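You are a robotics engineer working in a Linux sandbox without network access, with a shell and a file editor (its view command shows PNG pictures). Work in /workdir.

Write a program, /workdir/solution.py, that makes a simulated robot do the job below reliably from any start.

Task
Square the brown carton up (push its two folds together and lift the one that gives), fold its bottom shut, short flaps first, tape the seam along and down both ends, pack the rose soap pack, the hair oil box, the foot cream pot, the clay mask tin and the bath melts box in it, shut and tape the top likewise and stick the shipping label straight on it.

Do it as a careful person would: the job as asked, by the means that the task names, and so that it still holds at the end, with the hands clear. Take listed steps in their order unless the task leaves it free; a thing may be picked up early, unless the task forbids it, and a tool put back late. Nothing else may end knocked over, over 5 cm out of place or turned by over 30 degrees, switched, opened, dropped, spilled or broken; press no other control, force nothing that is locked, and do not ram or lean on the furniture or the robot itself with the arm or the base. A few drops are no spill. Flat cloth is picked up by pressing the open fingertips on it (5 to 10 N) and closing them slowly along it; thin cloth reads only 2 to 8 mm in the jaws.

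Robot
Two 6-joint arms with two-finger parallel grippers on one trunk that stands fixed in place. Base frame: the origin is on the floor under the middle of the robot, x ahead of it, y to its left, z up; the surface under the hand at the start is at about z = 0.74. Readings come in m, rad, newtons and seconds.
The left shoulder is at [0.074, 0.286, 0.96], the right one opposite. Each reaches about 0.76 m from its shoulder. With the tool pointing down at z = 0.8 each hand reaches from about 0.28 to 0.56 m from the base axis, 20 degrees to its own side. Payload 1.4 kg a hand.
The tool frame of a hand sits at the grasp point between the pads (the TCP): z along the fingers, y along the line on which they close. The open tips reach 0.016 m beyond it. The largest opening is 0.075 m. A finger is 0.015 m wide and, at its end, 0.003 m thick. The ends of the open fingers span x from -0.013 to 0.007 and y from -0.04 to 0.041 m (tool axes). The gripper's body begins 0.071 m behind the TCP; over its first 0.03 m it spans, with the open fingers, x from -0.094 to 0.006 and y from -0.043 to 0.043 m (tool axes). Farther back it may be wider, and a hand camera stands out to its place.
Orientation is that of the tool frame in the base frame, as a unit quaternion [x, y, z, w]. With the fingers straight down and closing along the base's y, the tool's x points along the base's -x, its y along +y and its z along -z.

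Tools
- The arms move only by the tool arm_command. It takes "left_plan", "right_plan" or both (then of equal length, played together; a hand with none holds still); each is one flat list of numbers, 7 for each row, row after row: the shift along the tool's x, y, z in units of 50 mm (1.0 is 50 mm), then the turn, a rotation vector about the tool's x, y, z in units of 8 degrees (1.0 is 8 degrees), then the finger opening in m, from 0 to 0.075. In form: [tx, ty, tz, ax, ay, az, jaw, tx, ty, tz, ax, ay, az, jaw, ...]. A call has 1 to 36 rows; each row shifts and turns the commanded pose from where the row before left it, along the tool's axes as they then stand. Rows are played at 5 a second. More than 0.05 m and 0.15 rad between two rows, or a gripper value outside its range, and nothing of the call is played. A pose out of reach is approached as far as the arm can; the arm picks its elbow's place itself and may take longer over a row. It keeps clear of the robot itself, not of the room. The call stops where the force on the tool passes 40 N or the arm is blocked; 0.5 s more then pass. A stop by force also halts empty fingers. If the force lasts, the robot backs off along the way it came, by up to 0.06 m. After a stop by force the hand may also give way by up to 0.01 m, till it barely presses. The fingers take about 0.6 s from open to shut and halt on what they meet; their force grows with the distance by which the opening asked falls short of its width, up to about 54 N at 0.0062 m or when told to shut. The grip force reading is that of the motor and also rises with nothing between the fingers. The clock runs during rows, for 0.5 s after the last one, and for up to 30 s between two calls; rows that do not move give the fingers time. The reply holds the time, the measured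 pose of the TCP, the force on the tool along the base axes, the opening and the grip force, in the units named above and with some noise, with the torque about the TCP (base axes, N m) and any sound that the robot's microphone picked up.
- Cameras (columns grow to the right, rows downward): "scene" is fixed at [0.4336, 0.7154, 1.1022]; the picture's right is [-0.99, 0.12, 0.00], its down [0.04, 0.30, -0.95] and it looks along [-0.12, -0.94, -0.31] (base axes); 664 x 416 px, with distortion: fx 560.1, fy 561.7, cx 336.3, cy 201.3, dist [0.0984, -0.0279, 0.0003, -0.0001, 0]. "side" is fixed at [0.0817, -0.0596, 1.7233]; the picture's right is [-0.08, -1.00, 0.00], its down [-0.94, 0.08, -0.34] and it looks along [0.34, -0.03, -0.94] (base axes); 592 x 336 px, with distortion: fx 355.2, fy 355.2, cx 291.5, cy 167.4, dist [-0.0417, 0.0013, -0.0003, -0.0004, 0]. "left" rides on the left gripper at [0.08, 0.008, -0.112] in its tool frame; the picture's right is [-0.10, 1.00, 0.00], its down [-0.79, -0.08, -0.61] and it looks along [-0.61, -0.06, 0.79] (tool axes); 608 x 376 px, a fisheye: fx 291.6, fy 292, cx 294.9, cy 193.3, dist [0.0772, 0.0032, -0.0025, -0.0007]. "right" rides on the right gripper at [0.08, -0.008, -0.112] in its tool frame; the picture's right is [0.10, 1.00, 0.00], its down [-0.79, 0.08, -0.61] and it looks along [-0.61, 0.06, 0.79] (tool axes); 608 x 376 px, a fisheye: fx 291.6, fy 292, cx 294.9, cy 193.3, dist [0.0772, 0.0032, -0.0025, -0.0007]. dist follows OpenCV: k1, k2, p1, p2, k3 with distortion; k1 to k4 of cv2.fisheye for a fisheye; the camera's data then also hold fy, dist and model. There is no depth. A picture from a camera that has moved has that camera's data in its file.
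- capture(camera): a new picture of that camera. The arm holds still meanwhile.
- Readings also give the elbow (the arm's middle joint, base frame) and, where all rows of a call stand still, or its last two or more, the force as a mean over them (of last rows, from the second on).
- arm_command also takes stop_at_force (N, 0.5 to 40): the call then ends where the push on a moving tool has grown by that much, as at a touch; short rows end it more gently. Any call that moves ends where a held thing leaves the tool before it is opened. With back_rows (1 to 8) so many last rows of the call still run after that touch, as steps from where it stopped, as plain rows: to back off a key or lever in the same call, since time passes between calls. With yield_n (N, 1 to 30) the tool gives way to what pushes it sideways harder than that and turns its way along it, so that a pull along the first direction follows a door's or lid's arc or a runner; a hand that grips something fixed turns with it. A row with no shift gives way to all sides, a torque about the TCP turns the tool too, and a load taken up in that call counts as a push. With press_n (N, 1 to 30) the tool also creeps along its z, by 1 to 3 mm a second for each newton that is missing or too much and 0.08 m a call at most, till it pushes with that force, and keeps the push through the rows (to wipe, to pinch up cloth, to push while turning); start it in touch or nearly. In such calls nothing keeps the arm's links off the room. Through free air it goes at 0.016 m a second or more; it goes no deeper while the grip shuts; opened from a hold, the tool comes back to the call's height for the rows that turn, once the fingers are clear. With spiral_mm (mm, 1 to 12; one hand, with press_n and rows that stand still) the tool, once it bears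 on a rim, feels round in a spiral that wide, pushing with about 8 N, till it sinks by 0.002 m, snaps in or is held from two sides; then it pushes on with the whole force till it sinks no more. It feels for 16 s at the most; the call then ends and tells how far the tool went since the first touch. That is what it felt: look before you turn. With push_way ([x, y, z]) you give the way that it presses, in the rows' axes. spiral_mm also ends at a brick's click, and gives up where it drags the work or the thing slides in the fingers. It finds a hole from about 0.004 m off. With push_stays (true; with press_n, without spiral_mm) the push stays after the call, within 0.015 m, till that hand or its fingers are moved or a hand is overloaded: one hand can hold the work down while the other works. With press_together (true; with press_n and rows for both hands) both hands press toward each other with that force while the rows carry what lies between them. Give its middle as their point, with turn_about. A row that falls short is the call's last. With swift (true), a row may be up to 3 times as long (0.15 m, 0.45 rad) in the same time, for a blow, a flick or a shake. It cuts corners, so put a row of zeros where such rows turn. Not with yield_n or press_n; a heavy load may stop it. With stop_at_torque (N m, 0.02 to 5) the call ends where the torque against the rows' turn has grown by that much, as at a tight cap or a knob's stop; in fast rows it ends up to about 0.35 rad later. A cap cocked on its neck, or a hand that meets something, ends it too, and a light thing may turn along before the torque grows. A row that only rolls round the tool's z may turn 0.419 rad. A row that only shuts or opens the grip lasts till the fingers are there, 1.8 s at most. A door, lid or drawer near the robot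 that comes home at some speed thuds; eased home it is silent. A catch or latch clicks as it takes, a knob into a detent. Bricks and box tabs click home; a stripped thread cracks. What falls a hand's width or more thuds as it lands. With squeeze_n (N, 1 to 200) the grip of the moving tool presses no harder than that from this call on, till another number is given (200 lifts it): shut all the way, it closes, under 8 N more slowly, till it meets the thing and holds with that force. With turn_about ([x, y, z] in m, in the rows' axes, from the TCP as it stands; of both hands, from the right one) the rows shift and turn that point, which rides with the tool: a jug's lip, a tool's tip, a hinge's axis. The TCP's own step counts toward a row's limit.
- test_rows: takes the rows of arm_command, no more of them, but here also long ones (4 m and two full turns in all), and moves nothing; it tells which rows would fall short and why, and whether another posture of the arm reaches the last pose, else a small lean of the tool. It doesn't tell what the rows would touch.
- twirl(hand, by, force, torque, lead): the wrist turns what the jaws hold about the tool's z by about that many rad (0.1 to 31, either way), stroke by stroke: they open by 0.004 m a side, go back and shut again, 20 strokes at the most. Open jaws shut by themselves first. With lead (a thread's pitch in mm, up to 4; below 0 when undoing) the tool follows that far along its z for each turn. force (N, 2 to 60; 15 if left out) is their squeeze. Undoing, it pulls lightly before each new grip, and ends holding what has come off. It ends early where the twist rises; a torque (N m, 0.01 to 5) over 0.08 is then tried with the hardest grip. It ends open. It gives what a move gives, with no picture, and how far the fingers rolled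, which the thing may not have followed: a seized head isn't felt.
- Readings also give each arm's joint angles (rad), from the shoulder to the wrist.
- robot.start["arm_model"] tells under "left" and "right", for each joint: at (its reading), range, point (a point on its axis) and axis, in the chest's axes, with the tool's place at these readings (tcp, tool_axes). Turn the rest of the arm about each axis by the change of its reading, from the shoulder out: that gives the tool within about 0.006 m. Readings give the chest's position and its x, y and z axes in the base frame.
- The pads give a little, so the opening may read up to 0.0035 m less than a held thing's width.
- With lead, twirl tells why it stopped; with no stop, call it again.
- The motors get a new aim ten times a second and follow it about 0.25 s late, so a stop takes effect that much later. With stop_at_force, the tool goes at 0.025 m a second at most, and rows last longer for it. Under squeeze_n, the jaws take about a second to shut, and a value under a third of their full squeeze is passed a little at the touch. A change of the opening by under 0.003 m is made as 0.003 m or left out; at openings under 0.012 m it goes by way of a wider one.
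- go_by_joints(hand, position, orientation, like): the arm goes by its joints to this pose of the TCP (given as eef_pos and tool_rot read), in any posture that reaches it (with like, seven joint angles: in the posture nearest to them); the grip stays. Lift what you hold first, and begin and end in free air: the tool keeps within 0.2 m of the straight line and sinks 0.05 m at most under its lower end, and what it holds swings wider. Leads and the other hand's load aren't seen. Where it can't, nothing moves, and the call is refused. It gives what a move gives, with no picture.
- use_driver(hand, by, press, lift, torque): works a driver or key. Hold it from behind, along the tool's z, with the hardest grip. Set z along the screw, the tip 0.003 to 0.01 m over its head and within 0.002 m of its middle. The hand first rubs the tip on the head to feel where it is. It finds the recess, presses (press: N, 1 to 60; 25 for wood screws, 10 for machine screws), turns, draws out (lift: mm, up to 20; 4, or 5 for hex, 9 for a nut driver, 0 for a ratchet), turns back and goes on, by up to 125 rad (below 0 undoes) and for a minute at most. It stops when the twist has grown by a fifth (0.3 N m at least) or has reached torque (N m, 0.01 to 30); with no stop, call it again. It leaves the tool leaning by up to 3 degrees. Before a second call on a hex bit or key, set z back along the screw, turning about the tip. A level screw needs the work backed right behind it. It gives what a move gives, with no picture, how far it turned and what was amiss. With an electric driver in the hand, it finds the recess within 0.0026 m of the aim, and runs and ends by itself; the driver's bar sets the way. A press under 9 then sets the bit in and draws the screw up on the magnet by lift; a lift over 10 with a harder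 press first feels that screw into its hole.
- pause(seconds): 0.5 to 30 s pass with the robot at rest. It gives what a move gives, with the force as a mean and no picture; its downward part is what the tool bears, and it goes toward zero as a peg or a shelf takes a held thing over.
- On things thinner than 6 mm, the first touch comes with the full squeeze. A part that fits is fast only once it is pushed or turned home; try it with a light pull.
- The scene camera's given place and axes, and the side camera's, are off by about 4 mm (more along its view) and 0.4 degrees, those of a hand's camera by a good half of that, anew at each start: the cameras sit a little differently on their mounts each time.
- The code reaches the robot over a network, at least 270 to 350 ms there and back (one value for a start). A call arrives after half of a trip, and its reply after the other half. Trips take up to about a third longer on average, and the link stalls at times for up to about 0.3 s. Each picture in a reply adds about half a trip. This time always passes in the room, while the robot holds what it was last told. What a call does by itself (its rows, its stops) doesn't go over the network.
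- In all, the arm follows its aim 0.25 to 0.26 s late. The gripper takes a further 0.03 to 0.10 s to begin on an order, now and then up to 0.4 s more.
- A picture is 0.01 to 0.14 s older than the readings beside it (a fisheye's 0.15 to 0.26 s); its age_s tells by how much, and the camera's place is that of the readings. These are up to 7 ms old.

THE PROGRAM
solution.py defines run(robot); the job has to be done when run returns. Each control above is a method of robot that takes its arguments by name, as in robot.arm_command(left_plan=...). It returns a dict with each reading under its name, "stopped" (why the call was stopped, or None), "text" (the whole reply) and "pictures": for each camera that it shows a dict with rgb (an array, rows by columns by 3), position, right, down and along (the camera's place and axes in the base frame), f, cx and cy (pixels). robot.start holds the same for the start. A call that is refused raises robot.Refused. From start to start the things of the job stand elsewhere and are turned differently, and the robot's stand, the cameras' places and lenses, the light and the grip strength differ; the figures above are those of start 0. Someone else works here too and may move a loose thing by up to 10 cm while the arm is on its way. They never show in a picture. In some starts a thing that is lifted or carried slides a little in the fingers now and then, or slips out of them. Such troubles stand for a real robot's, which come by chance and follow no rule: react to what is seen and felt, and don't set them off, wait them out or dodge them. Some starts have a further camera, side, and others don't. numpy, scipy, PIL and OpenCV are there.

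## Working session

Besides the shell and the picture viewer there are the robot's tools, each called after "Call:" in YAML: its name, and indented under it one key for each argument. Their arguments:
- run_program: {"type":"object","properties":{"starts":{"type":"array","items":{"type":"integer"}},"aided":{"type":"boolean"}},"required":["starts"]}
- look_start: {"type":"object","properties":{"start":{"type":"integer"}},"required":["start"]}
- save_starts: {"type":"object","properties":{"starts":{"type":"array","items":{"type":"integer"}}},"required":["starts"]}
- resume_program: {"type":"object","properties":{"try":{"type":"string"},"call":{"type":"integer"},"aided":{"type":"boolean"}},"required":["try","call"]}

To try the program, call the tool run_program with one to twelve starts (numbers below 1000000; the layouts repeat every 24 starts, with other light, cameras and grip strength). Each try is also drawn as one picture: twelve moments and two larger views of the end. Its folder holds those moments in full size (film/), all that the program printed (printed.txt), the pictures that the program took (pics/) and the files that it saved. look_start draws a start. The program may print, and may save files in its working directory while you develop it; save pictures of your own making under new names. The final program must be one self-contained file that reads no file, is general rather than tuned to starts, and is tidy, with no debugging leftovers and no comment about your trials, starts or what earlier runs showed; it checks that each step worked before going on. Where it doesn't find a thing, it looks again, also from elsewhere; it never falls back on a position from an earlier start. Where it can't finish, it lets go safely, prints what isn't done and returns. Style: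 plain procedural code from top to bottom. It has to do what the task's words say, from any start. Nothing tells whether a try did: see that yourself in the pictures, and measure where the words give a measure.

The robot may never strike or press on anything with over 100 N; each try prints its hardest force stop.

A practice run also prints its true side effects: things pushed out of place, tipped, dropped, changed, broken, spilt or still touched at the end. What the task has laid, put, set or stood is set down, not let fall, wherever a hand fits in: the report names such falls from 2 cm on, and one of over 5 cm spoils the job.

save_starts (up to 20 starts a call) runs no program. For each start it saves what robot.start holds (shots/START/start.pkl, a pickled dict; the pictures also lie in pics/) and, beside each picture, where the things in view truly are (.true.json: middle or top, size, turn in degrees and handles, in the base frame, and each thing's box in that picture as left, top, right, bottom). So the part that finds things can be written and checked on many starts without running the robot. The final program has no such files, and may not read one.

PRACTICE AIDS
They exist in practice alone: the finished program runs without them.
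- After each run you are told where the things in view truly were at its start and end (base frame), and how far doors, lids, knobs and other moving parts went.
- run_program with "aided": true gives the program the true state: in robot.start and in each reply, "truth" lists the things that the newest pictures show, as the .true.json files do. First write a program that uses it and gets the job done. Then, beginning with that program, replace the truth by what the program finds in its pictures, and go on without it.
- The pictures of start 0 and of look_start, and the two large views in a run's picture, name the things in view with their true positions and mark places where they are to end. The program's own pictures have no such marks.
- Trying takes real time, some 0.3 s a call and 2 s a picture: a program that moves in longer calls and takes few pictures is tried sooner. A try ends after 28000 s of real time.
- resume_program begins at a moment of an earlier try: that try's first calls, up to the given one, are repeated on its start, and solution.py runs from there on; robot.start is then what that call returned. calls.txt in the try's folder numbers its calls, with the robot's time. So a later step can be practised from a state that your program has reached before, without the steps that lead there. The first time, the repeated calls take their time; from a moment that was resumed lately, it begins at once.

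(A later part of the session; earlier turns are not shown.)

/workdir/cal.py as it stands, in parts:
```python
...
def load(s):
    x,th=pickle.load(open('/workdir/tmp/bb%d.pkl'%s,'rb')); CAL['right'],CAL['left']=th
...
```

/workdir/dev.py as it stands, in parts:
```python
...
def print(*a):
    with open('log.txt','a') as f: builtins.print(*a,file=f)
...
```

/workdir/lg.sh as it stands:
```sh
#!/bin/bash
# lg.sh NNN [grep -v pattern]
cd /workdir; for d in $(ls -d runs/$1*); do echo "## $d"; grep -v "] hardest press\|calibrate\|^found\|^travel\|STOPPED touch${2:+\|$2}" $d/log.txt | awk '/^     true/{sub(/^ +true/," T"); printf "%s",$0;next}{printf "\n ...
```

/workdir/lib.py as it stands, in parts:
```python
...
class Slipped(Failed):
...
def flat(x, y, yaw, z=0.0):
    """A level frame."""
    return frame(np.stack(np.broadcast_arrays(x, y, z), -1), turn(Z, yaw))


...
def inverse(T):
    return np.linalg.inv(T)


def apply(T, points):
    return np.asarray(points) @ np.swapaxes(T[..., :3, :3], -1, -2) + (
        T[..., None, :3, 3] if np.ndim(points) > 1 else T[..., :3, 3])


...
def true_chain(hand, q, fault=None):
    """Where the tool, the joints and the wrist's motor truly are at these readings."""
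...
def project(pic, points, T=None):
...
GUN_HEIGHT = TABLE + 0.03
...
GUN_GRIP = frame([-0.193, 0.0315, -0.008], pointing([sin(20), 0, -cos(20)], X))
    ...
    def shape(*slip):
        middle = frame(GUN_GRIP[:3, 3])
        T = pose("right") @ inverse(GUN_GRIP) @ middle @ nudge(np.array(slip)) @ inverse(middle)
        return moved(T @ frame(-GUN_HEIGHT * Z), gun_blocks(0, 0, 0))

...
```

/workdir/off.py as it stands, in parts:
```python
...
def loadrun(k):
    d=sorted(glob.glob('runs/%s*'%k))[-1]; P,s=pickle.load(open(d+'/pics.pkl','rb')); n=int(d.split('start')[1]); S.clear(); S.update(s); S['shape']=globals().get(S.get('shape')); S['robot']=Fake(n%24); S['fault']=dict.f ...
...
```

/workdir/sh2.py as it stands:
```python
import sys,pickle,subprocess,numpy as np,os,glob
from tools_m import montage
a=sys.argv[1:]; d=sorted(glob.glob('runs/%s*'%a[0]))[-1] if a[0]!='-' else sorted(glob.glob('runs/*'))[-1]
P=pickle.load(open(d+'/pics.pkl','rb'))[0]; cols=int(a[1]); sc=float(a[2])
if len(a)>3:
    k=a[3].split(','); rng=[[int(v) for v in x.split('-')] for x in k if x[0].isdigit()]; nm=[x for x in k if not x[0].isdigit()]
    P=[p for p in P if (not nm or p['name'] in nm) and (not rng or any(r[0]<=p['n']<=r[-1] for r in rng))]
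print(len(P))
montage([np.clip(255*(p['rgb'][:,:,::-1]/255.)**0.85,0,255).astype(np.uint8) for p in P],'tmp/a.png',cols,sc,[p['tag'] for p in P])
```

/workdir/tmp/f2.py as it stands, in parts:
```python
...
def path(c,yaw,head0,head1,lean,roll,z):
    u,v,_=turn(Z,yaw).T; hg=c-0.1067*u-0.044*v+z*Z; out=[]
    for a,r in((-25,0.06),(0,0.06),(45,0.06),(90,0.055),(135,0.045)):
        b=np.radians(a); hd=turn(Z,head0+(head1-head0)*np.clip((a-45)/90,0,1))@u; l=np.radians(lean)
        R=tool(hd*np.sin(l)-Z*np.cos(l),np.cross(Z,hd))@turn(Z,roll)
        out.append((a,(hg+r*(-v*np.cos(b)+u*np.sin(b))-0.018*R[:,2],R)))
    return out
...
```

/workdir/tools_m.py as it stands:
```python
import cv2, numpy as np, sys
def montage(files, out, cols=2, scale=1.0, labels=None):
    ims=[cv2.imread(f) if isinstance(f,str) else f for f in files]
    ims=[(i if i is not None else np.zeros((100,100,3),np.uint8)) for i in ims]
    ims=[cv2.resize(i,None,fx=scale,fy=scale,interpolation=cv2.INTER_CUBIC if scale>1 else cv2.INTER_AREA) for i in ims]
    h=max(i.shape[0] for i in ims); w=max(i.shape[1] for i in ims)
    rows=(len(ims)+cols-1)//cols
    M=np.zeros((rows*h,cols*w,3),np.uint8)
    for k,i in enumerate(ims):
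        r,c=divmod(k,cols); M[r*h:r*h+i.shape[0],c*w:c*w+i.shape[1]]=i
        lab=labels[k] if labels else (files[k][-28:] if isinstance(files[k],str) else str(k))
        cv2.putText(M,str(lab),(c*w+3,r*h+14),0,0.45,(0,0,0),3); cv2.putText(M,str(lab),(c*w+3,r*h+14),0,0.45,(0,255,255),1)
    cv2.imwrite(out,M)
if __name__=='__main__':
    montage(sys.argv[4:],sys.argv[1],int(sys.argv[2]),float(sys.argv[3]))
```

View /workdir/tmp/a.png

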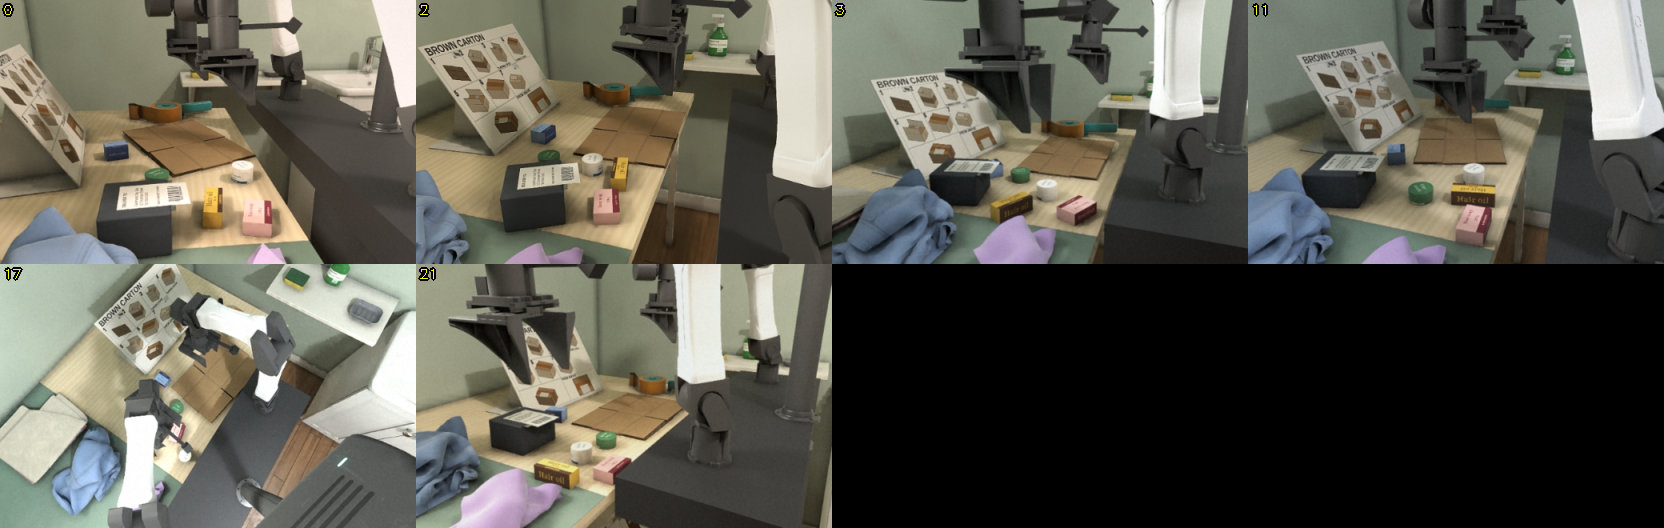

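```bash
cd /workdir; N=600 W=150 ./lg.sh 082_start6 | awk '/TROUBLE/{n++} n==1{print}' | head -50; cat src/p7_survey.py | sed -n 60,145p; python3 sh2.py 082_start6 4 0.62 326-336
```

```text
TROUBLE [336] the tape does not hold the seam T [0.383, -0.21, 0.864] -55.0 tilt 90 sh 88
 seen [ 0.447 -0.167 -55.071 88.882 39.897 65.268 50.676 83.006] 0.80 err 0 0 yaw -0.1 sh 88
[344] astride t=654 | l 381 -87 911 F -2 7 22 w49.8 | r 248 -419 1027 F 0 0 0 w74.6 T [0.392, -0.225, 0.864] -55.0 tilt 90 sh 88
 seen [ 0.453 -0.179 -52.792 91.096 89.953 67.478 89.698 83.038] 0.48 err -3 4 yaw 2.2 sh 88
choose right viewing [ 0. 0. 35.] ease 0.037
 seen gun [ 0.683 -0.508 33.125] 0.65 err 145 35 yaw 0.1
choose right taking [0. 0.] ease 0.016
== ready5 at call 353 t=660 
 seen gun [ 0.684 -0.512 32.194] 0.71 err 146 31 yaw -0.8
 in hand [ 0.002 -0. 0.001 0.169 -1.001 -0.289] 0.74
 [392] roll 70 12 at 85 5 14 drift -5 -13 -9 F 2 1 9 rips 16
[393] half t=718 | l 383 -101 907 F -3 7 22 w49.6 | r 458 -185 1124 F 3 -1 4 w21.8 T [0.399, -0.24, 0.864] -54.0 tilt 90 sh 88 T stz 27 2 14
holder [(0.025, 33), (0.025, 24), (0.025, 15)]
 seen [ 0.457 -0.188 -53.516 88.725 87.92 72.07 89.716 77.689] 0.50 err 0 0 yaw 0.5 sh 88
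[408] held t=748 | l 460 -74 913 F 1 1 23 w0.0 | r 309 6 1057 F 0 -2 6 w21.9
 [410] roll -125 14 at -132 2 6 drift 3 -8 -4 F 3 -2 -5 rips 23
[423] down t=766 | l 462 -76 913 F 6 -3 23 w0.0 | r 311 25 978 F -5 5 -2 w21.8 T [0.404, -0.24, 0.866] -51.0 tilt 90 sh 88 bT=7 T stz -105 -1 -60
 [427] heard: snap
 seen [ 0.463 -0.179 -54.559 89.748 88.009 72.716 89.641 78.116] 0.09 err -35 -227 yaw -13.6 sh 88
 searched [ 0.432 -0.035 -32.773 85.607 89.264 75.474 89.299 77.295] 0.25 err -66 -83 yaw 8.2 sh 88
choose left viewing [ 0. 0. 35.] ease 0.030
 seen [ 0.464 -0.183 -53.866 92.648 87.658 71.153 89.382 78.149] 0.13 err -33 -231 yaw -12.9 sh 88
 searched [ 0.436 -0.044 -18.401 91.508 93.041 70.715 84.646 73.693] 0.19 err -62 -92 yaw 22.6 sh 88
choose left viewing [ 0. 0. 35.] ease 0.033
 seen [ 0.468 -0.18 -53.934 93.004 87.88 70.282 89.787 77.734] 0.12 err -30 -228 yaw -12.9 sh 88
 searched [ 0.424 -0.058 -140.458 99.966 89.258 70.298 88.114 76.628] 0.16 err -74 -105 yaw 80.5 sh 88


def pair_misses(frames, pairs):
    """By how many pixels the two sight lines of each pair pass each other."""
    A, B = frames[pairs[:, 0].astype(int)], frames[pairs[:, 1].astype(int)]
    a = np.einsum("nij,nj->ni", A[:, :3, :3], pairs[:, 2:5])
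    b = np.einsum("nij,nj->ni", B[:, :3, :3], pairs[:, 5:8])
    base = unit(B[:, :3, 3] - A[:, :3, 3])
    norm = np.sqrt(2.001 - (a * base).sum(1) ** 2 - (b * base).sum(1) ** 2)
    return 290 * (np.cross(a, b) * base).sum(1) / norm


def calibrate(pics, pairs, things, reaches):
    """Fit the faults of arms and cameras, and the places of things {name: shape}."""
    cameras = [*HANDS, *fixed_cameras()]
    spreads = [FAULT_SPREAD if name in HANDS else STAND_SPREAD for name in cameras]
    spreads += [[0.02, 0.02, 5]] * len(things)
    cuts = np.cumsum([len(each) for each in spreads])[:-1]
    spread = np.concatenate(spreads)
    v = np.concatenate([S["fault"][name] for name in cameras]
                       + [S["places"][name] for name in things])
    prior = np.r_[USUAL_FAULT, USUAL_FAULT, 0 * v[56:cuts[len(cameras) - 1] if things else None],
                  v[len(v) - 3 * len(things):]]
    groups = {name: [k for k, pic in enumerate(pics) if pic["name"] == name] for name in cameras}

    def unpack(w):
        values = dict(zip([*cameras, *things], np.split(w, cuts)))
        frames = np.zeros((len(pics), 4, 4))
        for name, group in groups.items():
            every = {key: np.array([pics[k].get(key) for k in group]) for key in ("q", "given")}
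            frames[group] = camera_frame(dict(every, name=name), values[name])
        return values, frames, [b for name in things for b in things[name](*values[name])]

    def misses(w):
        _, frames, blocks = unpack(w)
        edges = edge_misses(pics, frames, blocks, found) if found else []
        return np.r_[pair_misses(frames, pairs), edges]

    for reach in reaches:
        found = sightings(pics, unpack(v)[2], (), reach) if things else []
        weights = np.concatenate([np.ones(len(pairs))] + [0.5 * each[-1] for each in found])
        v, left, _ = robust_step(misses, v, prior, spread, weights, 0.3 * reach)
        values, frames, _ = unpack(v)
        for pic, T in zip(pics, frames):
            pic["T"], pic["eye"] = T, T[:3, 3]
        #D log("calibrate", reach, len(pairs), len(left) - len(pairs), np.median(np.abs(left[:len(pairs)])).round(2), np.median(np.abs(left[len(pairs):])).round(2) if found else "")
    S["fault"].update({name: values[name] for name in cameras})
    S["places"].update({name: values[name] for name in things})
    for pic in pics:
        develop(pic)
    return np.mean(np.abs(left) < 1.5)


def find(name, pics, xs, ys, needed):
    """Find a thing within ranges, if need be with pictures of its likeliest place and of others."""
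    for attempt in range(4):
        place, quality = locate(name, pics, xs, ys)
        #D log("found", name, place, "%.2f" % quality, compare_thing(name, place))
        if quality > needed * (1 - 0.15 * attempt):
            return remember(name, place)
        spot = (np.mean(xs), ys[attempt - 1] * 0.5 + np.mean(ys) * 0.5) if attempt % 3 else place[:2]
        pics += other_views(np.r_[spot, TABLE], 0.24)
    raise Failed("the %s is not seen" % name)


def survey():
    """Calibrate arms and cameras on the room, and find all things of the job."""
    pics = survey_pictures()
    S["things"] = {}
    pairs = matched_features(pics)
    calibrate(pics, pairs, {}, (50, 25, 12, 6, 4))
    balance(pics)
    find("carton", pics, (0.22, 0.65), (-0.42, 0.1), 0.15)
    calibrate(pics, pairs, {"carton": flat_carton}, (16, 10, 6, 4, 3))
    S["lower"] = (0, 0, 0, 0)
    expect(flat_carton, *S["places"]["carton"])
    S["edge"] = edge = table_edge(pics)
    with contextlib.suppress(Failed):
        find("card", pics, (edge + 0.25, edge + 0.6), (-0.5, 0.15), 0.15)
    for hand, spot in (("left", (edge + 0.14, 0.1)), ("left", (edge + 0.26, -0.02)), ("right", (edge + 0.33, -0.2))):
        pics += other_views(np.r_[spot, TABLE], 0.22, [hand])
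    find("gun", pics, (edge + 0.2, edge + 0.55), (-0.8, -0.2), 0.4)
    for name in ("label", *GOODS):
        find(name, pics, (edge, edge + 0.5), (-0.35, 0.45), 0.4)


5
```

View /workdir/tmp/a.png

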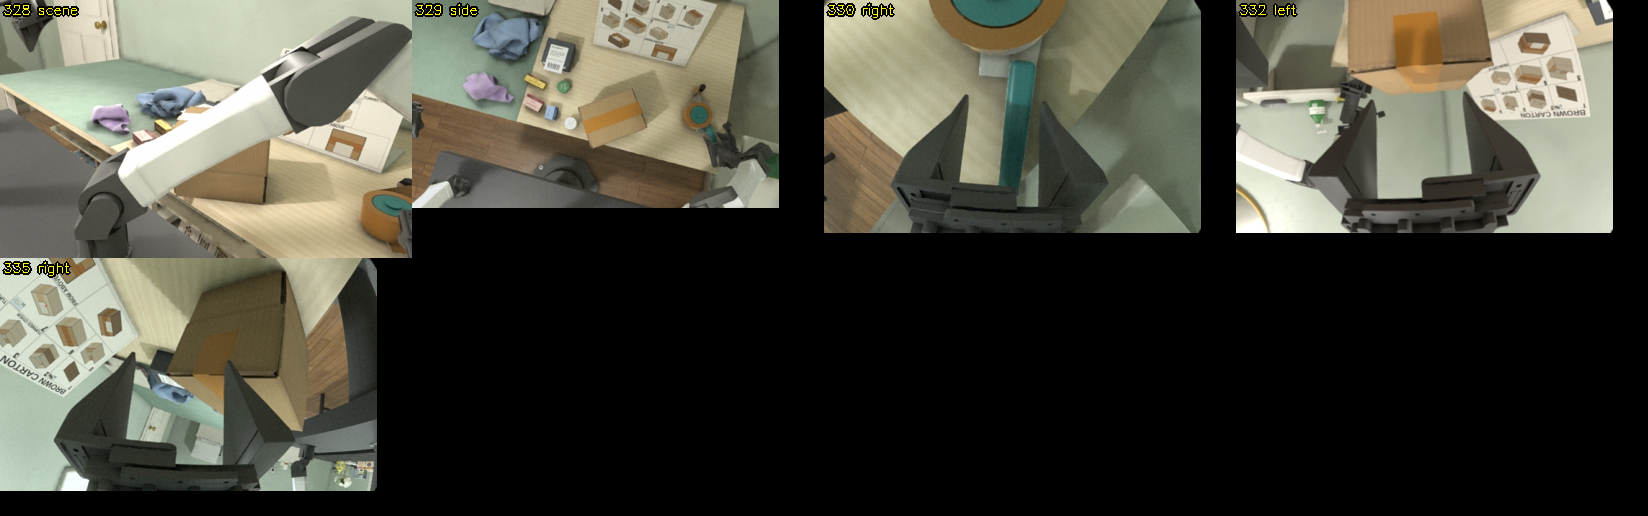

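```bash
cd /workdir; for f in $(grep -l snap runs/*/log.txt); do echo $f; grep -B0 "down t\|snap\|cut\|laid t" $f | cut -c1-150; done | tail -60; sed -n 305,326p runs/082_start6/calls.txt | tr '\n' ';'; ls exp | tr '\n' ' '; python3 -c "
import json,glob
for f in glob.glob('shots/*/pics/*true.json'):
    d=json.load(open(f)); d=d if isinstance(d,list) else d.get('things',d)
    g=[t for t in d if 'gun' in t['name'] or 'tape' in t['name']]
    if g: print(g); break
"
```

```text
[327] cut t=428 | l 442 -135 921 F -2 4 21 w0.0 | r 280 -19 1042 F 0 3 -3 w21.7
--
[329] cut t=430 | l 442 -135 921 F -2 5 21 w0.0 | r 266 -2 1039 F 0 -2 -5 w21.7
runs/063_start6/log.txt
   [271] heard: snap, thud
--
[276] down t=507 | l 237 414 1032 F 1 0 0 w50.4 | r 306 192 999 F 1 4 0 w21.8
--
[278] cut t=509 | l 237 414 1032 F 0 -1 0 w50.4 | r 305 201 1045 F 2 5 -2 w21.8
runs/064_start6/log.txt
   [273] heard: rip, rip, snap
--
[277] down t=503 | l 237 414 1032 F 0 1 0 w50.4 | r 311 48 998 F 0 1 -2 w21.8
--
[279] cut t=506 | l 237 414 1032 F 1 1 1 w50.4 | r 308 58 1043 F 0 0 -6 w21.8
runs/065_start6/log.txt
[284] down t=512 | l 239 413 1034 F 1 0 0 w50.4 | r 318 56 990 F -1 0 15 w22.4
--
   [290] heard: snap
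[297] laid t=536 | l 238 413 1034 F 0 0 1 w50.4 | r 531 -589 759 F 5 -5 2 w21.8
runs/066_start6/log.txt
[284] down t=511 | l 239 413 1034 F 1 0 0 w50.4 | r 322 46 989 F -1 -1 -2 w21.8
--
   [286] heard: snap
--
[297] laid t=534 | l 239 413 1034 F 0 1 1 w50.4 | r 537 -589 767 F -1 0 1 w21.9
runs/067_start6/log.txt
[302] down t=531 | l 438 -57 917 F 0 5 24 w0.0 | r 333 28 992 F 0 0 8 w22.1
--
   [309] heard: rip, snap
[317] laid t=559 | l 238 412 1031 F 1 1 0 w0.0 | r 655 -474 899 F 3 -1 -6 w21.8
runs/069_start6/log.txt
[306] down t=544 | l 435 -61 917 F 3 -2 23 w0.0 | r 298 87 931 F -3 2 -1 w21.8
--
   [309] heard: snap
--
[321] laid t=575 | l 242 413 1030 F 0 1 0 w0.0 | r 532 -590 763 F 1 -2 0 w21.8
runs/080_start6/log.txt
[367] down t=666 | l 480 -165 895 F 3 -4 0 w3.0 | r 240 -412 1032 F 1 0 0 w0.0
--
[655] down t=1146 | l 381 -117 868 F 1 -2 -2 w9.1 | r 464 -259 856 F -5 0 17 w0.0
--
[677] down t=1173 | l 362 -127 873 F 2 -2 -2 w9.1 | r 420 -286 856 F -1 0 18 w0.0
--
   [741] heard: snap, rip
--
   [750] heard: snap
runs/082_start6/log.txt
[125] down t=302 | l 480 -101 966 F 4 -3 2 w2.6 | r 241 -417 1031 F 0 0 0 w74.6
--
[311] down t=585 | l 436 -48 916 F 3 -1 24 w0.0 | r 287 83 934 F -4 4 -1 w21.8
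--
   [318] heard: snap
[325] laid t=614 | l 245 419 1030 F 0 1 0 w0.0 | r 504 -585 761 F -4 2 5 w21.8
--
[423] down t=766 | l 462 -76 913 F 6 -3 23 w0.0 | r 311 25 978 F -5 5 -2 w21.8
--
   [427] heard: snap
--
[445] laid t=823 | l 243 422 1029 F 2 1 -1 w0.0 | r 500 -590 759 F -2 3 5 w21.8
305 577.5 s arm_command;306 578.5 s arm_command;307 579.9 s arm_command;308 580.9 s arm_command;309 582.3 s arm_command;310 583.3 s arm_command;311 584.7 s arm_command;312 585.0 s capture;313 588.2 s arm_command;314 590.0 s arm_command;315 594.8 s arm_command;316 595.1 s capture;317 595.6 s capture;318 604.0 s arm_command;319 605.8 s arm_command;320 607.0 s arm_command;321 608.2 s arm_command;322 609.8 s arm_command;323 611.0 s arm_command;324 612.6 s arm_command;325 613.7 s arm_command;326 614.9 s arm_command;body.py full.py look.py on.py pop.py q.py r.py stop.py survey.py 
```

```bash
cd /workdir; for r in 062 064 066 069; do echo "#### $r"; grep -A40 "^def lay_tape" runs/${r}_start6/solution.py | awk '/^def /{n++} n<2' | tail -14 | cut -c1-170; grep -B7 -A1 "snap" runs/${r}_start6/log.txt | grep -v "hardest\|true" | cut -c1-130 | head -10; done; python3 - <<'E'
import sys; sys.path.insert(0,'.')
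from off import *
P,n=loadrun('082_start6'); G={p['n']:p for p in P}
print([(p['n'],p['name']) for p in P if 250<p['n']<440])
E
```

```text
#### 062
#### 064
    end = roller_place()[0] - ROLLER
    move([astride_seam(0, 20, 1), astride_seam(0, 20), astride_seam(0, 20)],
         [roller_at(end + 0.01, 0.01, 94, (-2, 1)), roller_at(end, 0.015, 90, (-1, 0)),
          roller_at(end - 0.012, ROLLER, 87, (-1, -2))], step=0.005)
    show("corner"); gun_truth()
    move(right=[roller_at(s, ROLLER, 80, (-1, -8)) for s in (0.075, 0.02)], step=0.01)
    show("half"); gun_truth()
    move(left=[astride_seam(0.02), astride_seam(0.06, s=-0.17)])
    S["busy"] = ["right"]
    park("left")
    see_carton()
    show("alone"); gun_truth()


travel left 2 corners 19 rows
   seen [  0.441  -0.177 -60.857  87.322  87.597  89.757  86.411  86.703] 0.85 err 1 0 yaw 0.1 sh 87
[271] alone t=489 | l 238 414 1031 F 0 1 -1 w50.4 | r 452 -184 1126 F 2 -1 4 w21.8
== half at call 272 t=489
   [273] heard: rip, rip, snap
[273] end t=497 | l 237 414 1031 F 0 0 0 w50.4 | r 323 31 1081 F -1 -4 -4 w21.8
#### 066
          (-side, -0.006, 38, 1, 0), (-side, -0.02, 36, 2, 0),
          (0.003 - side, -0.038, 34, 2, 0), (0.006 - side, -0.056, 33, 2, 0)], drift)
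    show("down"); gun_truth()
    move(right=[roller_at(-side - 0.02, -0.06, 45), roller_at(-side - 0.06, -0.06, 55)], step=0.01)
    move(right=roller_at(-side - 0.05, 0.04, 60))
    S["busy"] = []
    see_carton()



# ---- development aids
import builtins, pickle, os, time, json
np.set_printoptions(precision=3, suppress=True, linewidth=200)
D = dict(n=0, pics=[], truth={}, quiet=False)
   [281] roll -120 -6 at -115 -4 -3 drift 8 7 -5 F 1 0 -2
   [282] roll -120 -20 at -109 -5 -17 drift 8 10 -7 F 0 -1 -2
   [283] roll -117 -38 at -106 -1 -36 drift 8 10 -8 F 1 -1 -2
   [284] roll -114 -56 at -102 -1 -55 drift 8 11 -9 F 0 -2 -2
[284] down t=511 | l 239 413 1034 F 1 0 0 w50.4 | r 322 46 989 F -1 -1 -2 w21.8
   [286] heard: snap
   seen [  0.451  -0.191 -58.623  86.962  89.339  89.757  85.58   86.703] 0.75 err 1 -1 yaw -0.6 sh 87
#### 069
    for z, push in ((-0.004, 4), (-0.008, 7), (-0.025, 8), (-0.042, 8), (-0.06, 8)):
        move(left=lid_holder(*how, 0, -22 * Z - 0.6 * push * axes()[0]))
        roll([(-side, z, slope, push, 0)], drift)
    show("down"); gun_truth()
    move(right=[roller_at(-side - 0.02, -0.06, slope), roller_at(-side - 0.07, -0.05, slope)], step=0.01)
    move(left=lid_holder(*how, 0.04))
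    S["busy"] = []
    park("left")
    see_carton()

# ---- development aids
import builtins, pickle, os, time, json
np.set_printoptions(precision=3, suppress=True, linewidth=200)
D = dict(n=0, pics=[], truth={}, quiet=False)
   [300] roll -120 -8 at -111 -6 -6 drift 6 15 -5 F -1 -3 -3 rips 13
   [302] roll -120 -25 at -107 -5 -19 drift 6 15 -9 F -4 0 -2 rips 14
   [304] roll -120 -42 at -107 -5 -39 drift 6 15 -11 F -4 -1 -2 rips 15
   [306] roll -120 -60 at -106 -6 -58 drift 6 15 -12 F -3 -2 -1 rips 15
[306] down t=544 | l 435 -61 917 F 3 -2 23 w0.0 | r 298 87 931 F -3 2 -1 w21.8
   [309] heard: snap
travel left 2 corners 21 rows
[(255, 'scene'), (256, 'side'), (257, 'left'), (258, 'right'), (292, 'scene'), (293, 'side'), (316, 'scene'), (317, 'side'), (328, 'scene'), (329, 'side'), (330, 'right'), (332, 'left'), (335, 'right'), (338, 'scene'), (339, 'side'), (346, 'scene'), (347, 'side'), (348, 'left'), (349, 'right'), (351, 'scene'), (352, 'side'), (353, 'right'), (355, 'scene'), (356, 'side'), (357, 'right'), (366, 'scene'), (367, 'side'), (368, 'left'), (369, 'right'), (405, 'scene'), (406, 'side'), (428, 'scene'), (429, 'side'), (431, 'left'), (434, 'left')]
```

```bash
cd /workdir; python3 - <<'E'
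import sys; sys.path.insert(0,'.')
from off import *
P,n=loadrun('082_start6'); G={p['n']:p for p in P}
def crop(p,c,w,h,s):
    x,y=project(p,c[None])[0].astype(int); x0=np.clip(x-w,0,p['rgb'].shape[1]-2*w); y0=np.clip(y-h,0,p['rgb'].shape[0]-2*h)
    im=np.clip(255*(p['rgb'][y0:y0+2*h,x0:x0+2*w,::-1]/255.)**0.75,0,255).astype(np.uint8); return cv2.resize(im,(520,400),interpolation=cv2.INTER_CUBIC)
ims=[]
for k in (255,257,258,316,317,428,429):
    p=G[k]; T=true_chain('right',p['arms']['right'][0])[0]@inverse(GUN_GRIP); ims.append(crop(p,apply(T,[-0.04,0.02,0]),130 if p['name']!='side' else 78,100 if p['name']!='side' else 60,2))
best=[p for p in P if p['name']=='right' and 225<p['n']<246]
for p in best[:2]:
    ims.append(crop(p,apply(flat(0.706,-0.551,10.3,GUN_HEIGHT),[-0.04,0.02,0]),78,60,2))
montage(ims,'tmp/a.png',3,1)
E
```

```text
(no output)
```

View /workdir/tmp/a.png

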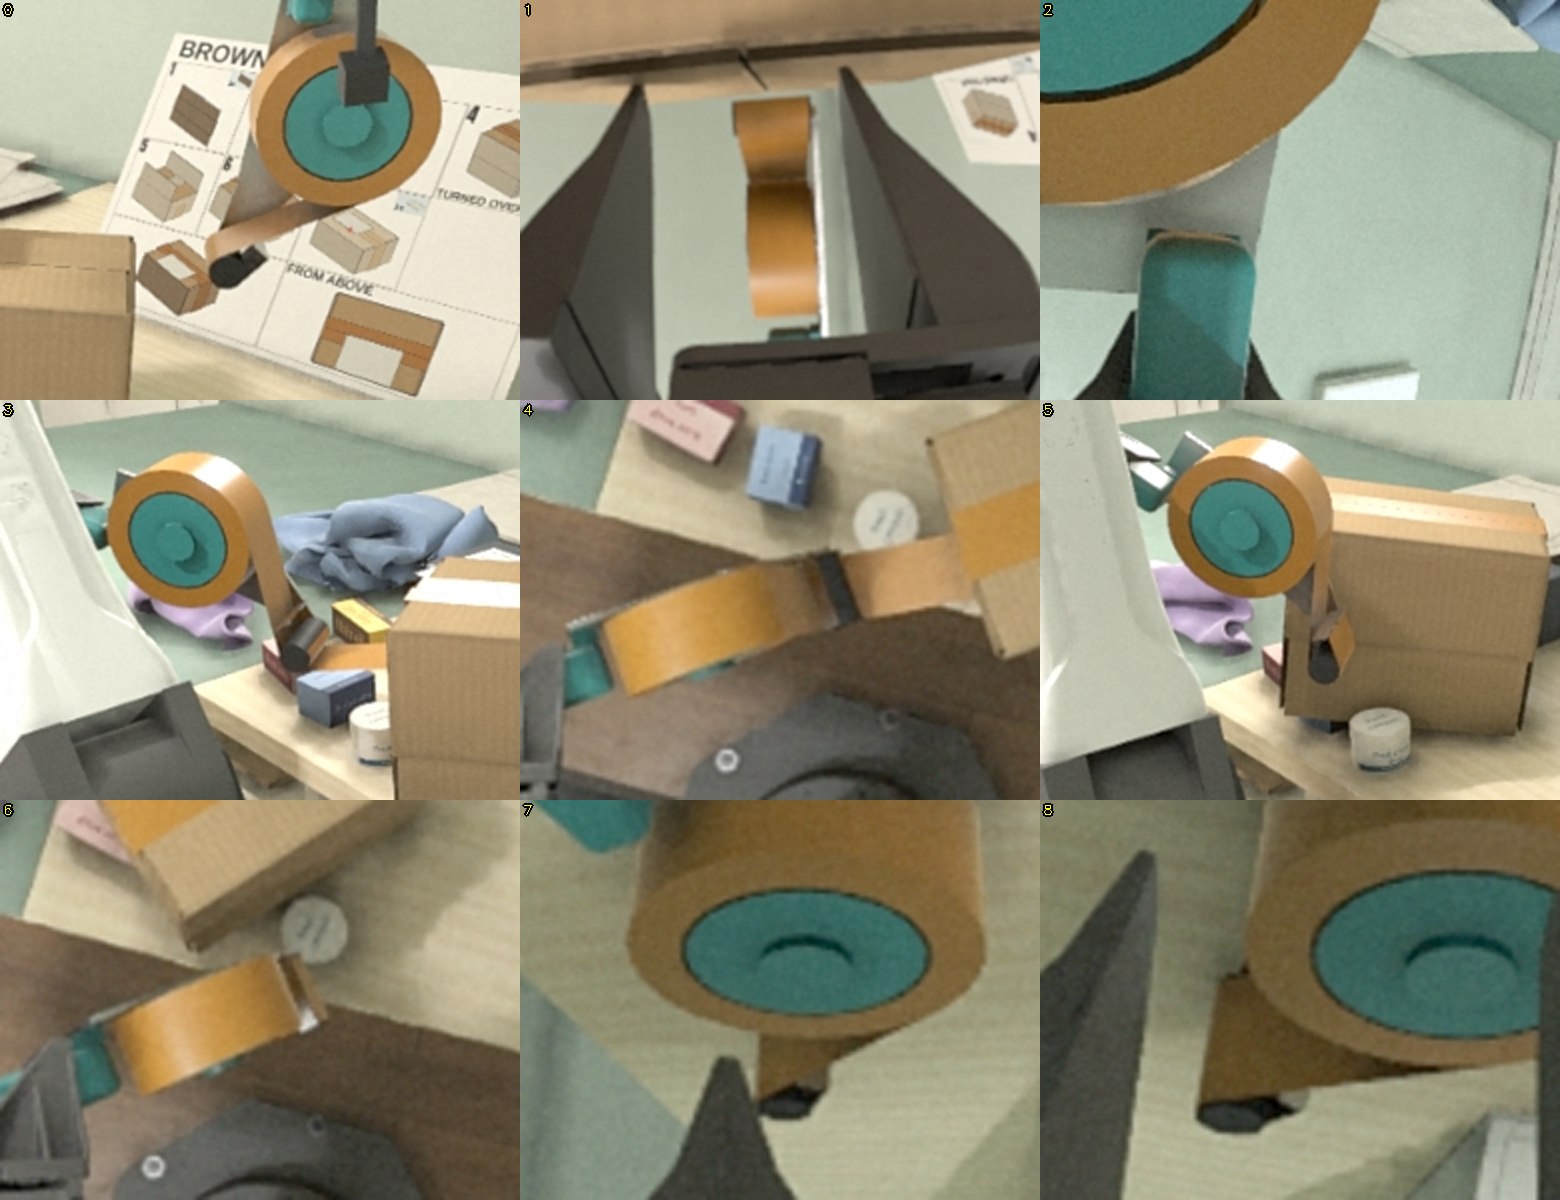

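```bash
cd /workdir; cat exp/r.py; cat src/p9b_stand.py src/p9e_turn.py; sed -n 1,32p src/p7_survey.py; cat ed.py
```

```text
import glob
def run(robot):
    restore(robot, glob.glob('/workdir/runs/%s_start%d' % (FROM, start_no()))[0], MARK)
    try:
        for name, step in STEPS.items(): step(); mark(name)
    except Failed as e: log('FAILED', e)
    finally: save_pics()
# ------------------------------------------------------- standing the carton up

def flap_grip(hinge, yaw, rise, slant=35, s=-0.04, reach=0.053, back=0.0):
    """The left hand, from the left, on a long flap that rises by some degrees from pointing at the robot."""
    u, v, _ = turn(Z, yaw).T
    along = sin(rise) * Z - cos(rise) * v
    z = cos(slant) * u - sin(slant) * along
    return frame(hinge + s * u + reach * along - back * z, pointing(z, -along))


def work_place(best_x, elbow_room=0.0):
    """A free place for the standing carton, near to where both hands reach it best."""
    places = grid(np.arange(0.33, 0.5, 0.01), np.arange(-0.3, -0.08, 0.01), [-66, -62, -58, -54, -50])
    floor = grid(np.linspace(-0.11, 0.11, 9), np.linspace(-0.08, 0.08, 7), [TABLE + 0.02], [0])
    balls = put(flat(*places.T), floor)
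    crowding = np.maximum(0.025 - block_gap(balls, all_but("carton")), 0)
    overhang = np.maximum(S["edge"] - balls[..., 0].min(1) - 0.02, 0)
    cramped = np.maximum(-0.04 - apply(inverse(flat(*places.T)), arm_base("left"))[:, 1], 0)
    cost = (((places - [best_x, -0.17, -58]) / [0.04, 0.08, 8]) ** 2).sum(1)
    cost += (crowding / 0.008) ** 2 + (overhang / 0.008) ** 2 + (cramped / 0.02) ** 2
    goods = [b for name in GOODS for b in S["things"].get(name, [])]
    cost += (np.maximum(elbow_room - block_gap(balls, goods), 0) / 0.025) ** 2
    return places[np.argmin(cost)]


def stand_up(x, y, yaw):
    """Take the lying carton by its upper flap, let it hang from that and set it down."""
    how = {}

    def grip_at(slant, drop=0.0, back=0.0):
        shear = S["places"]["carton"][3]
        hinge = at(0.15 * cos(shear), -HALF_HEIGHT, 0.005 + 0.15 * sin(shear) - drop)
        return flap_grip(hinge, S["places"]["carton"][2], 25, slant, back=back)

    def hovers():
        how["slant"] = choose("left", lambda slant: [grip_at(slant, 0.022, 0.1), grip_at(slant)],
                              [(35,), (42,), (28,)], 0.05, ("carton", "arm"))[0][0]
        return {"left": grip_at(how["slant"], 0.022, 0.1)}

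    park("right")
    approach(hovers, 0.05)
    slant = how["slant"]
    go("left", grip_at(slant, 0.022))
    S["jaw"]["left"] = 0.012
    move(left=grip_at(slant), step=0.006)
    grip("left", 0.0)
    #D show("pinch"); tru()
    first, shear = S["places"]["carton"][2:]
    start = at(0.15 * cos(shear), -HALF_HEIGHT, 0.005 + 0.15 * sin(shear))
    end = apply(flat(x, y, yaw, TABLE), [0.075 * cos(shear), HALF_WIDTH + BOARD / 2, hinge_height()])

    def lift(part):
        high = (1 - part) * at(0.15 * cos(shear), 0, hinge_height() + 0.074) + part * (end + 0.074 * Z)
        return [flap_grip(start + (high - start) * k + 0.02 * sin(180 * k) * Z,
                          first + (yaw - first) * part * k, 25 + 85 * k, slant)
                for k in np.linspace(0.125, 1, 8)]

    part = next((part for part in (0, 0.35, 0.7)
                 if joints_for("left", np.array(lift(part)))[1].min() > 0.08), 1)
    move(left=lift(part), step=0.02)
    #D log("part", part); show("hanging"); tru()
    move(left=flap_grip(end + 0.06 * Z, yaw, 110, slant), step=0.02)
    move(left=[flap_grip(end + 0.03 * Z, yaw, 103, slant), flap_grip(end + 0.01 * Z, yaw, 95, slant),
               flap_grip(end, yaw, 90, slant)], step=0.012)
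    #D show("down"); tru()
    expect(standing, x, y, yaw, shear, 0, 0, 0, 0)
    see_carton("left")


def let_flap_go():
    grip("left", 0.03)
    slide("left", -0.08 * S["aim"]["left"][:3, 2])


# ------------------------------------------------------- turning the carton over

def on_end_wall(hand, angle, gap=0.0, rise=0.0, push=0):
    """Fingertips on an end wall of the carton that has tipped away by an angle."""
    u = axes()[0]
    depth = (HALF_HEIGHT + FLAP) * cos(angle) + (HALF_WIDTH + BOARD + 0.02) * sin(angle)
    point = at(-SIDE[hand] * (HALF_LENGTH + BOARD + gap), angle / 90 * 0.04 - 0.02, depth + rise)
    if hand == "left":
        return touch(hand, point, turn(u, 38 - angle) @ from_left(55), (-0.008, 0), push * u)
    return reaching(hand, point, leaning(36, 25), push=-push * u)


def tip_over():
    """Hold the carton between its end walls and lay it on its far wall."""
    def both(*steps, **options):
        return move(*[[on_end_wall(hand, *step) for step in steps] for hand in HANDS], **options)

    if S["shape"] is lying:
        return
    approach(lambda: {hand: on_end_wall(hand, 0, 0.035, 0.04) for hand in HANDS}, 0.0)
    S["jaw"]["left"] = 0.05
    both((0, 0.025), (0, 0.008))
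    settle(*HANDS)
    both((0, 0, 0, 3), (0, 0, 0, 11), step=0.005)
    both(*[(angle, 0, 0.022, 11) for angle in range(0, 46, 15)], step=0.012)
    both(*[(angle, 0, 0.022, 11) for angle in range(60, 91, 15)], step=0.012)
    both((90, 0, -0.003, 11), (90, 0, -0.003, 2), step=0.005)
    #D show("down"); tru()
    both((90, 0.03), (90, 0.045, 0.07))
    S["lower"] = (90, 90, 90, 90)
    expect(lying, *at(0, 0.02, 0)[:2], S["places"]["carton"][2], 90)
    see_carton(*HANDS)


# ------------------------------------------------------- survey and calibration

# Postures (degrees) that look at the table and show up the faults of each joint.
SURVEY = {
    "left": [[8, 30, 129, 73, 19, 45], [0, 26, 158, -77, 16, 68], [15, 44, 123, -71, 28, -98],
             [13, 57, 48, 72, 32, -81], [36, 37, 74, 50, 52, 56], [62, 46, 65, 75, 120, 67],
             [74, 47, 71, 79, 132, -79], [68, 49, 65, 60, 140, -106],
             [52, -27, 164, -36, 130, -38], [42, -27, 149, -21, 77, 111]],
    "right": [[-8, -28, 138, 64, 95, 54], [-22, -8, 168, -26, 32, 57], [-20, 11, 166, -54, 29, -104],
              [-22, -19, 125, 14, 49, -93], [-17, 54, 44, 79, 86, -75], [-3, 58, 47, 79, 46, 58],
              [54, 40, 97, 68, 151, 39], [71, 37, 102, -5, 168, 108], [68, 31, 114, 77, 145, -96],
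              [20, 0, 110, 50, 95, 0]]}


def survey_pictures():
    S["things"] = {"unseen": [block((0.15, 0.9), (-0.8, 0.8), (TABLE, 0.83))],
                   "card": card_blocks(0.53, -0.4, 0) + card_blocks(0.53, 0, 0)}
    for hand in HANDS:
        park(hand)
    pics = [snap(name) for name in fixed_cameras()]
    for hand in HANDS:
        for q in np.radians(SURVEY[hand]):
            travel(hand, true_chain(hand, q)[0], exact=False)
            pics.append(snap(hand))
        park(hand)
    return pics


# An arm's faults: joint offsets, footing, camera mount, sag and play of the joints.
USUAL_FAULT = np.r_[0, 0.25, 0, 0, 0, 0, 0.001, 0, 0, 0, -0.85, 0, 0.001, 0, 0.001, 0, 0, 0,
                    0.037, 0.043, 0.37, 0.7, 0.1, 0.04, 0, 0.11, 0.08, 0.05]
FAULT_SPREAD = np.r_[0.5, 0.4, 0.4, 3, 2, 2, [0.0012] * 3, 0.1, 0.4, 0.01, 0.0015, 0.0015,
def sub(p,a,b,n=1):
    import glob
    p=glob.glob('/workdir/src/%s*'%p)[0] if '/' not in p else p
    s=open(p).read(); assert s.count(a)>=1,('missing',a[:70]); assert n==0 or s.count(a)==n,('count',s.count(a),a[:70]); open(p,'w').write(s.replace(a,b))
```

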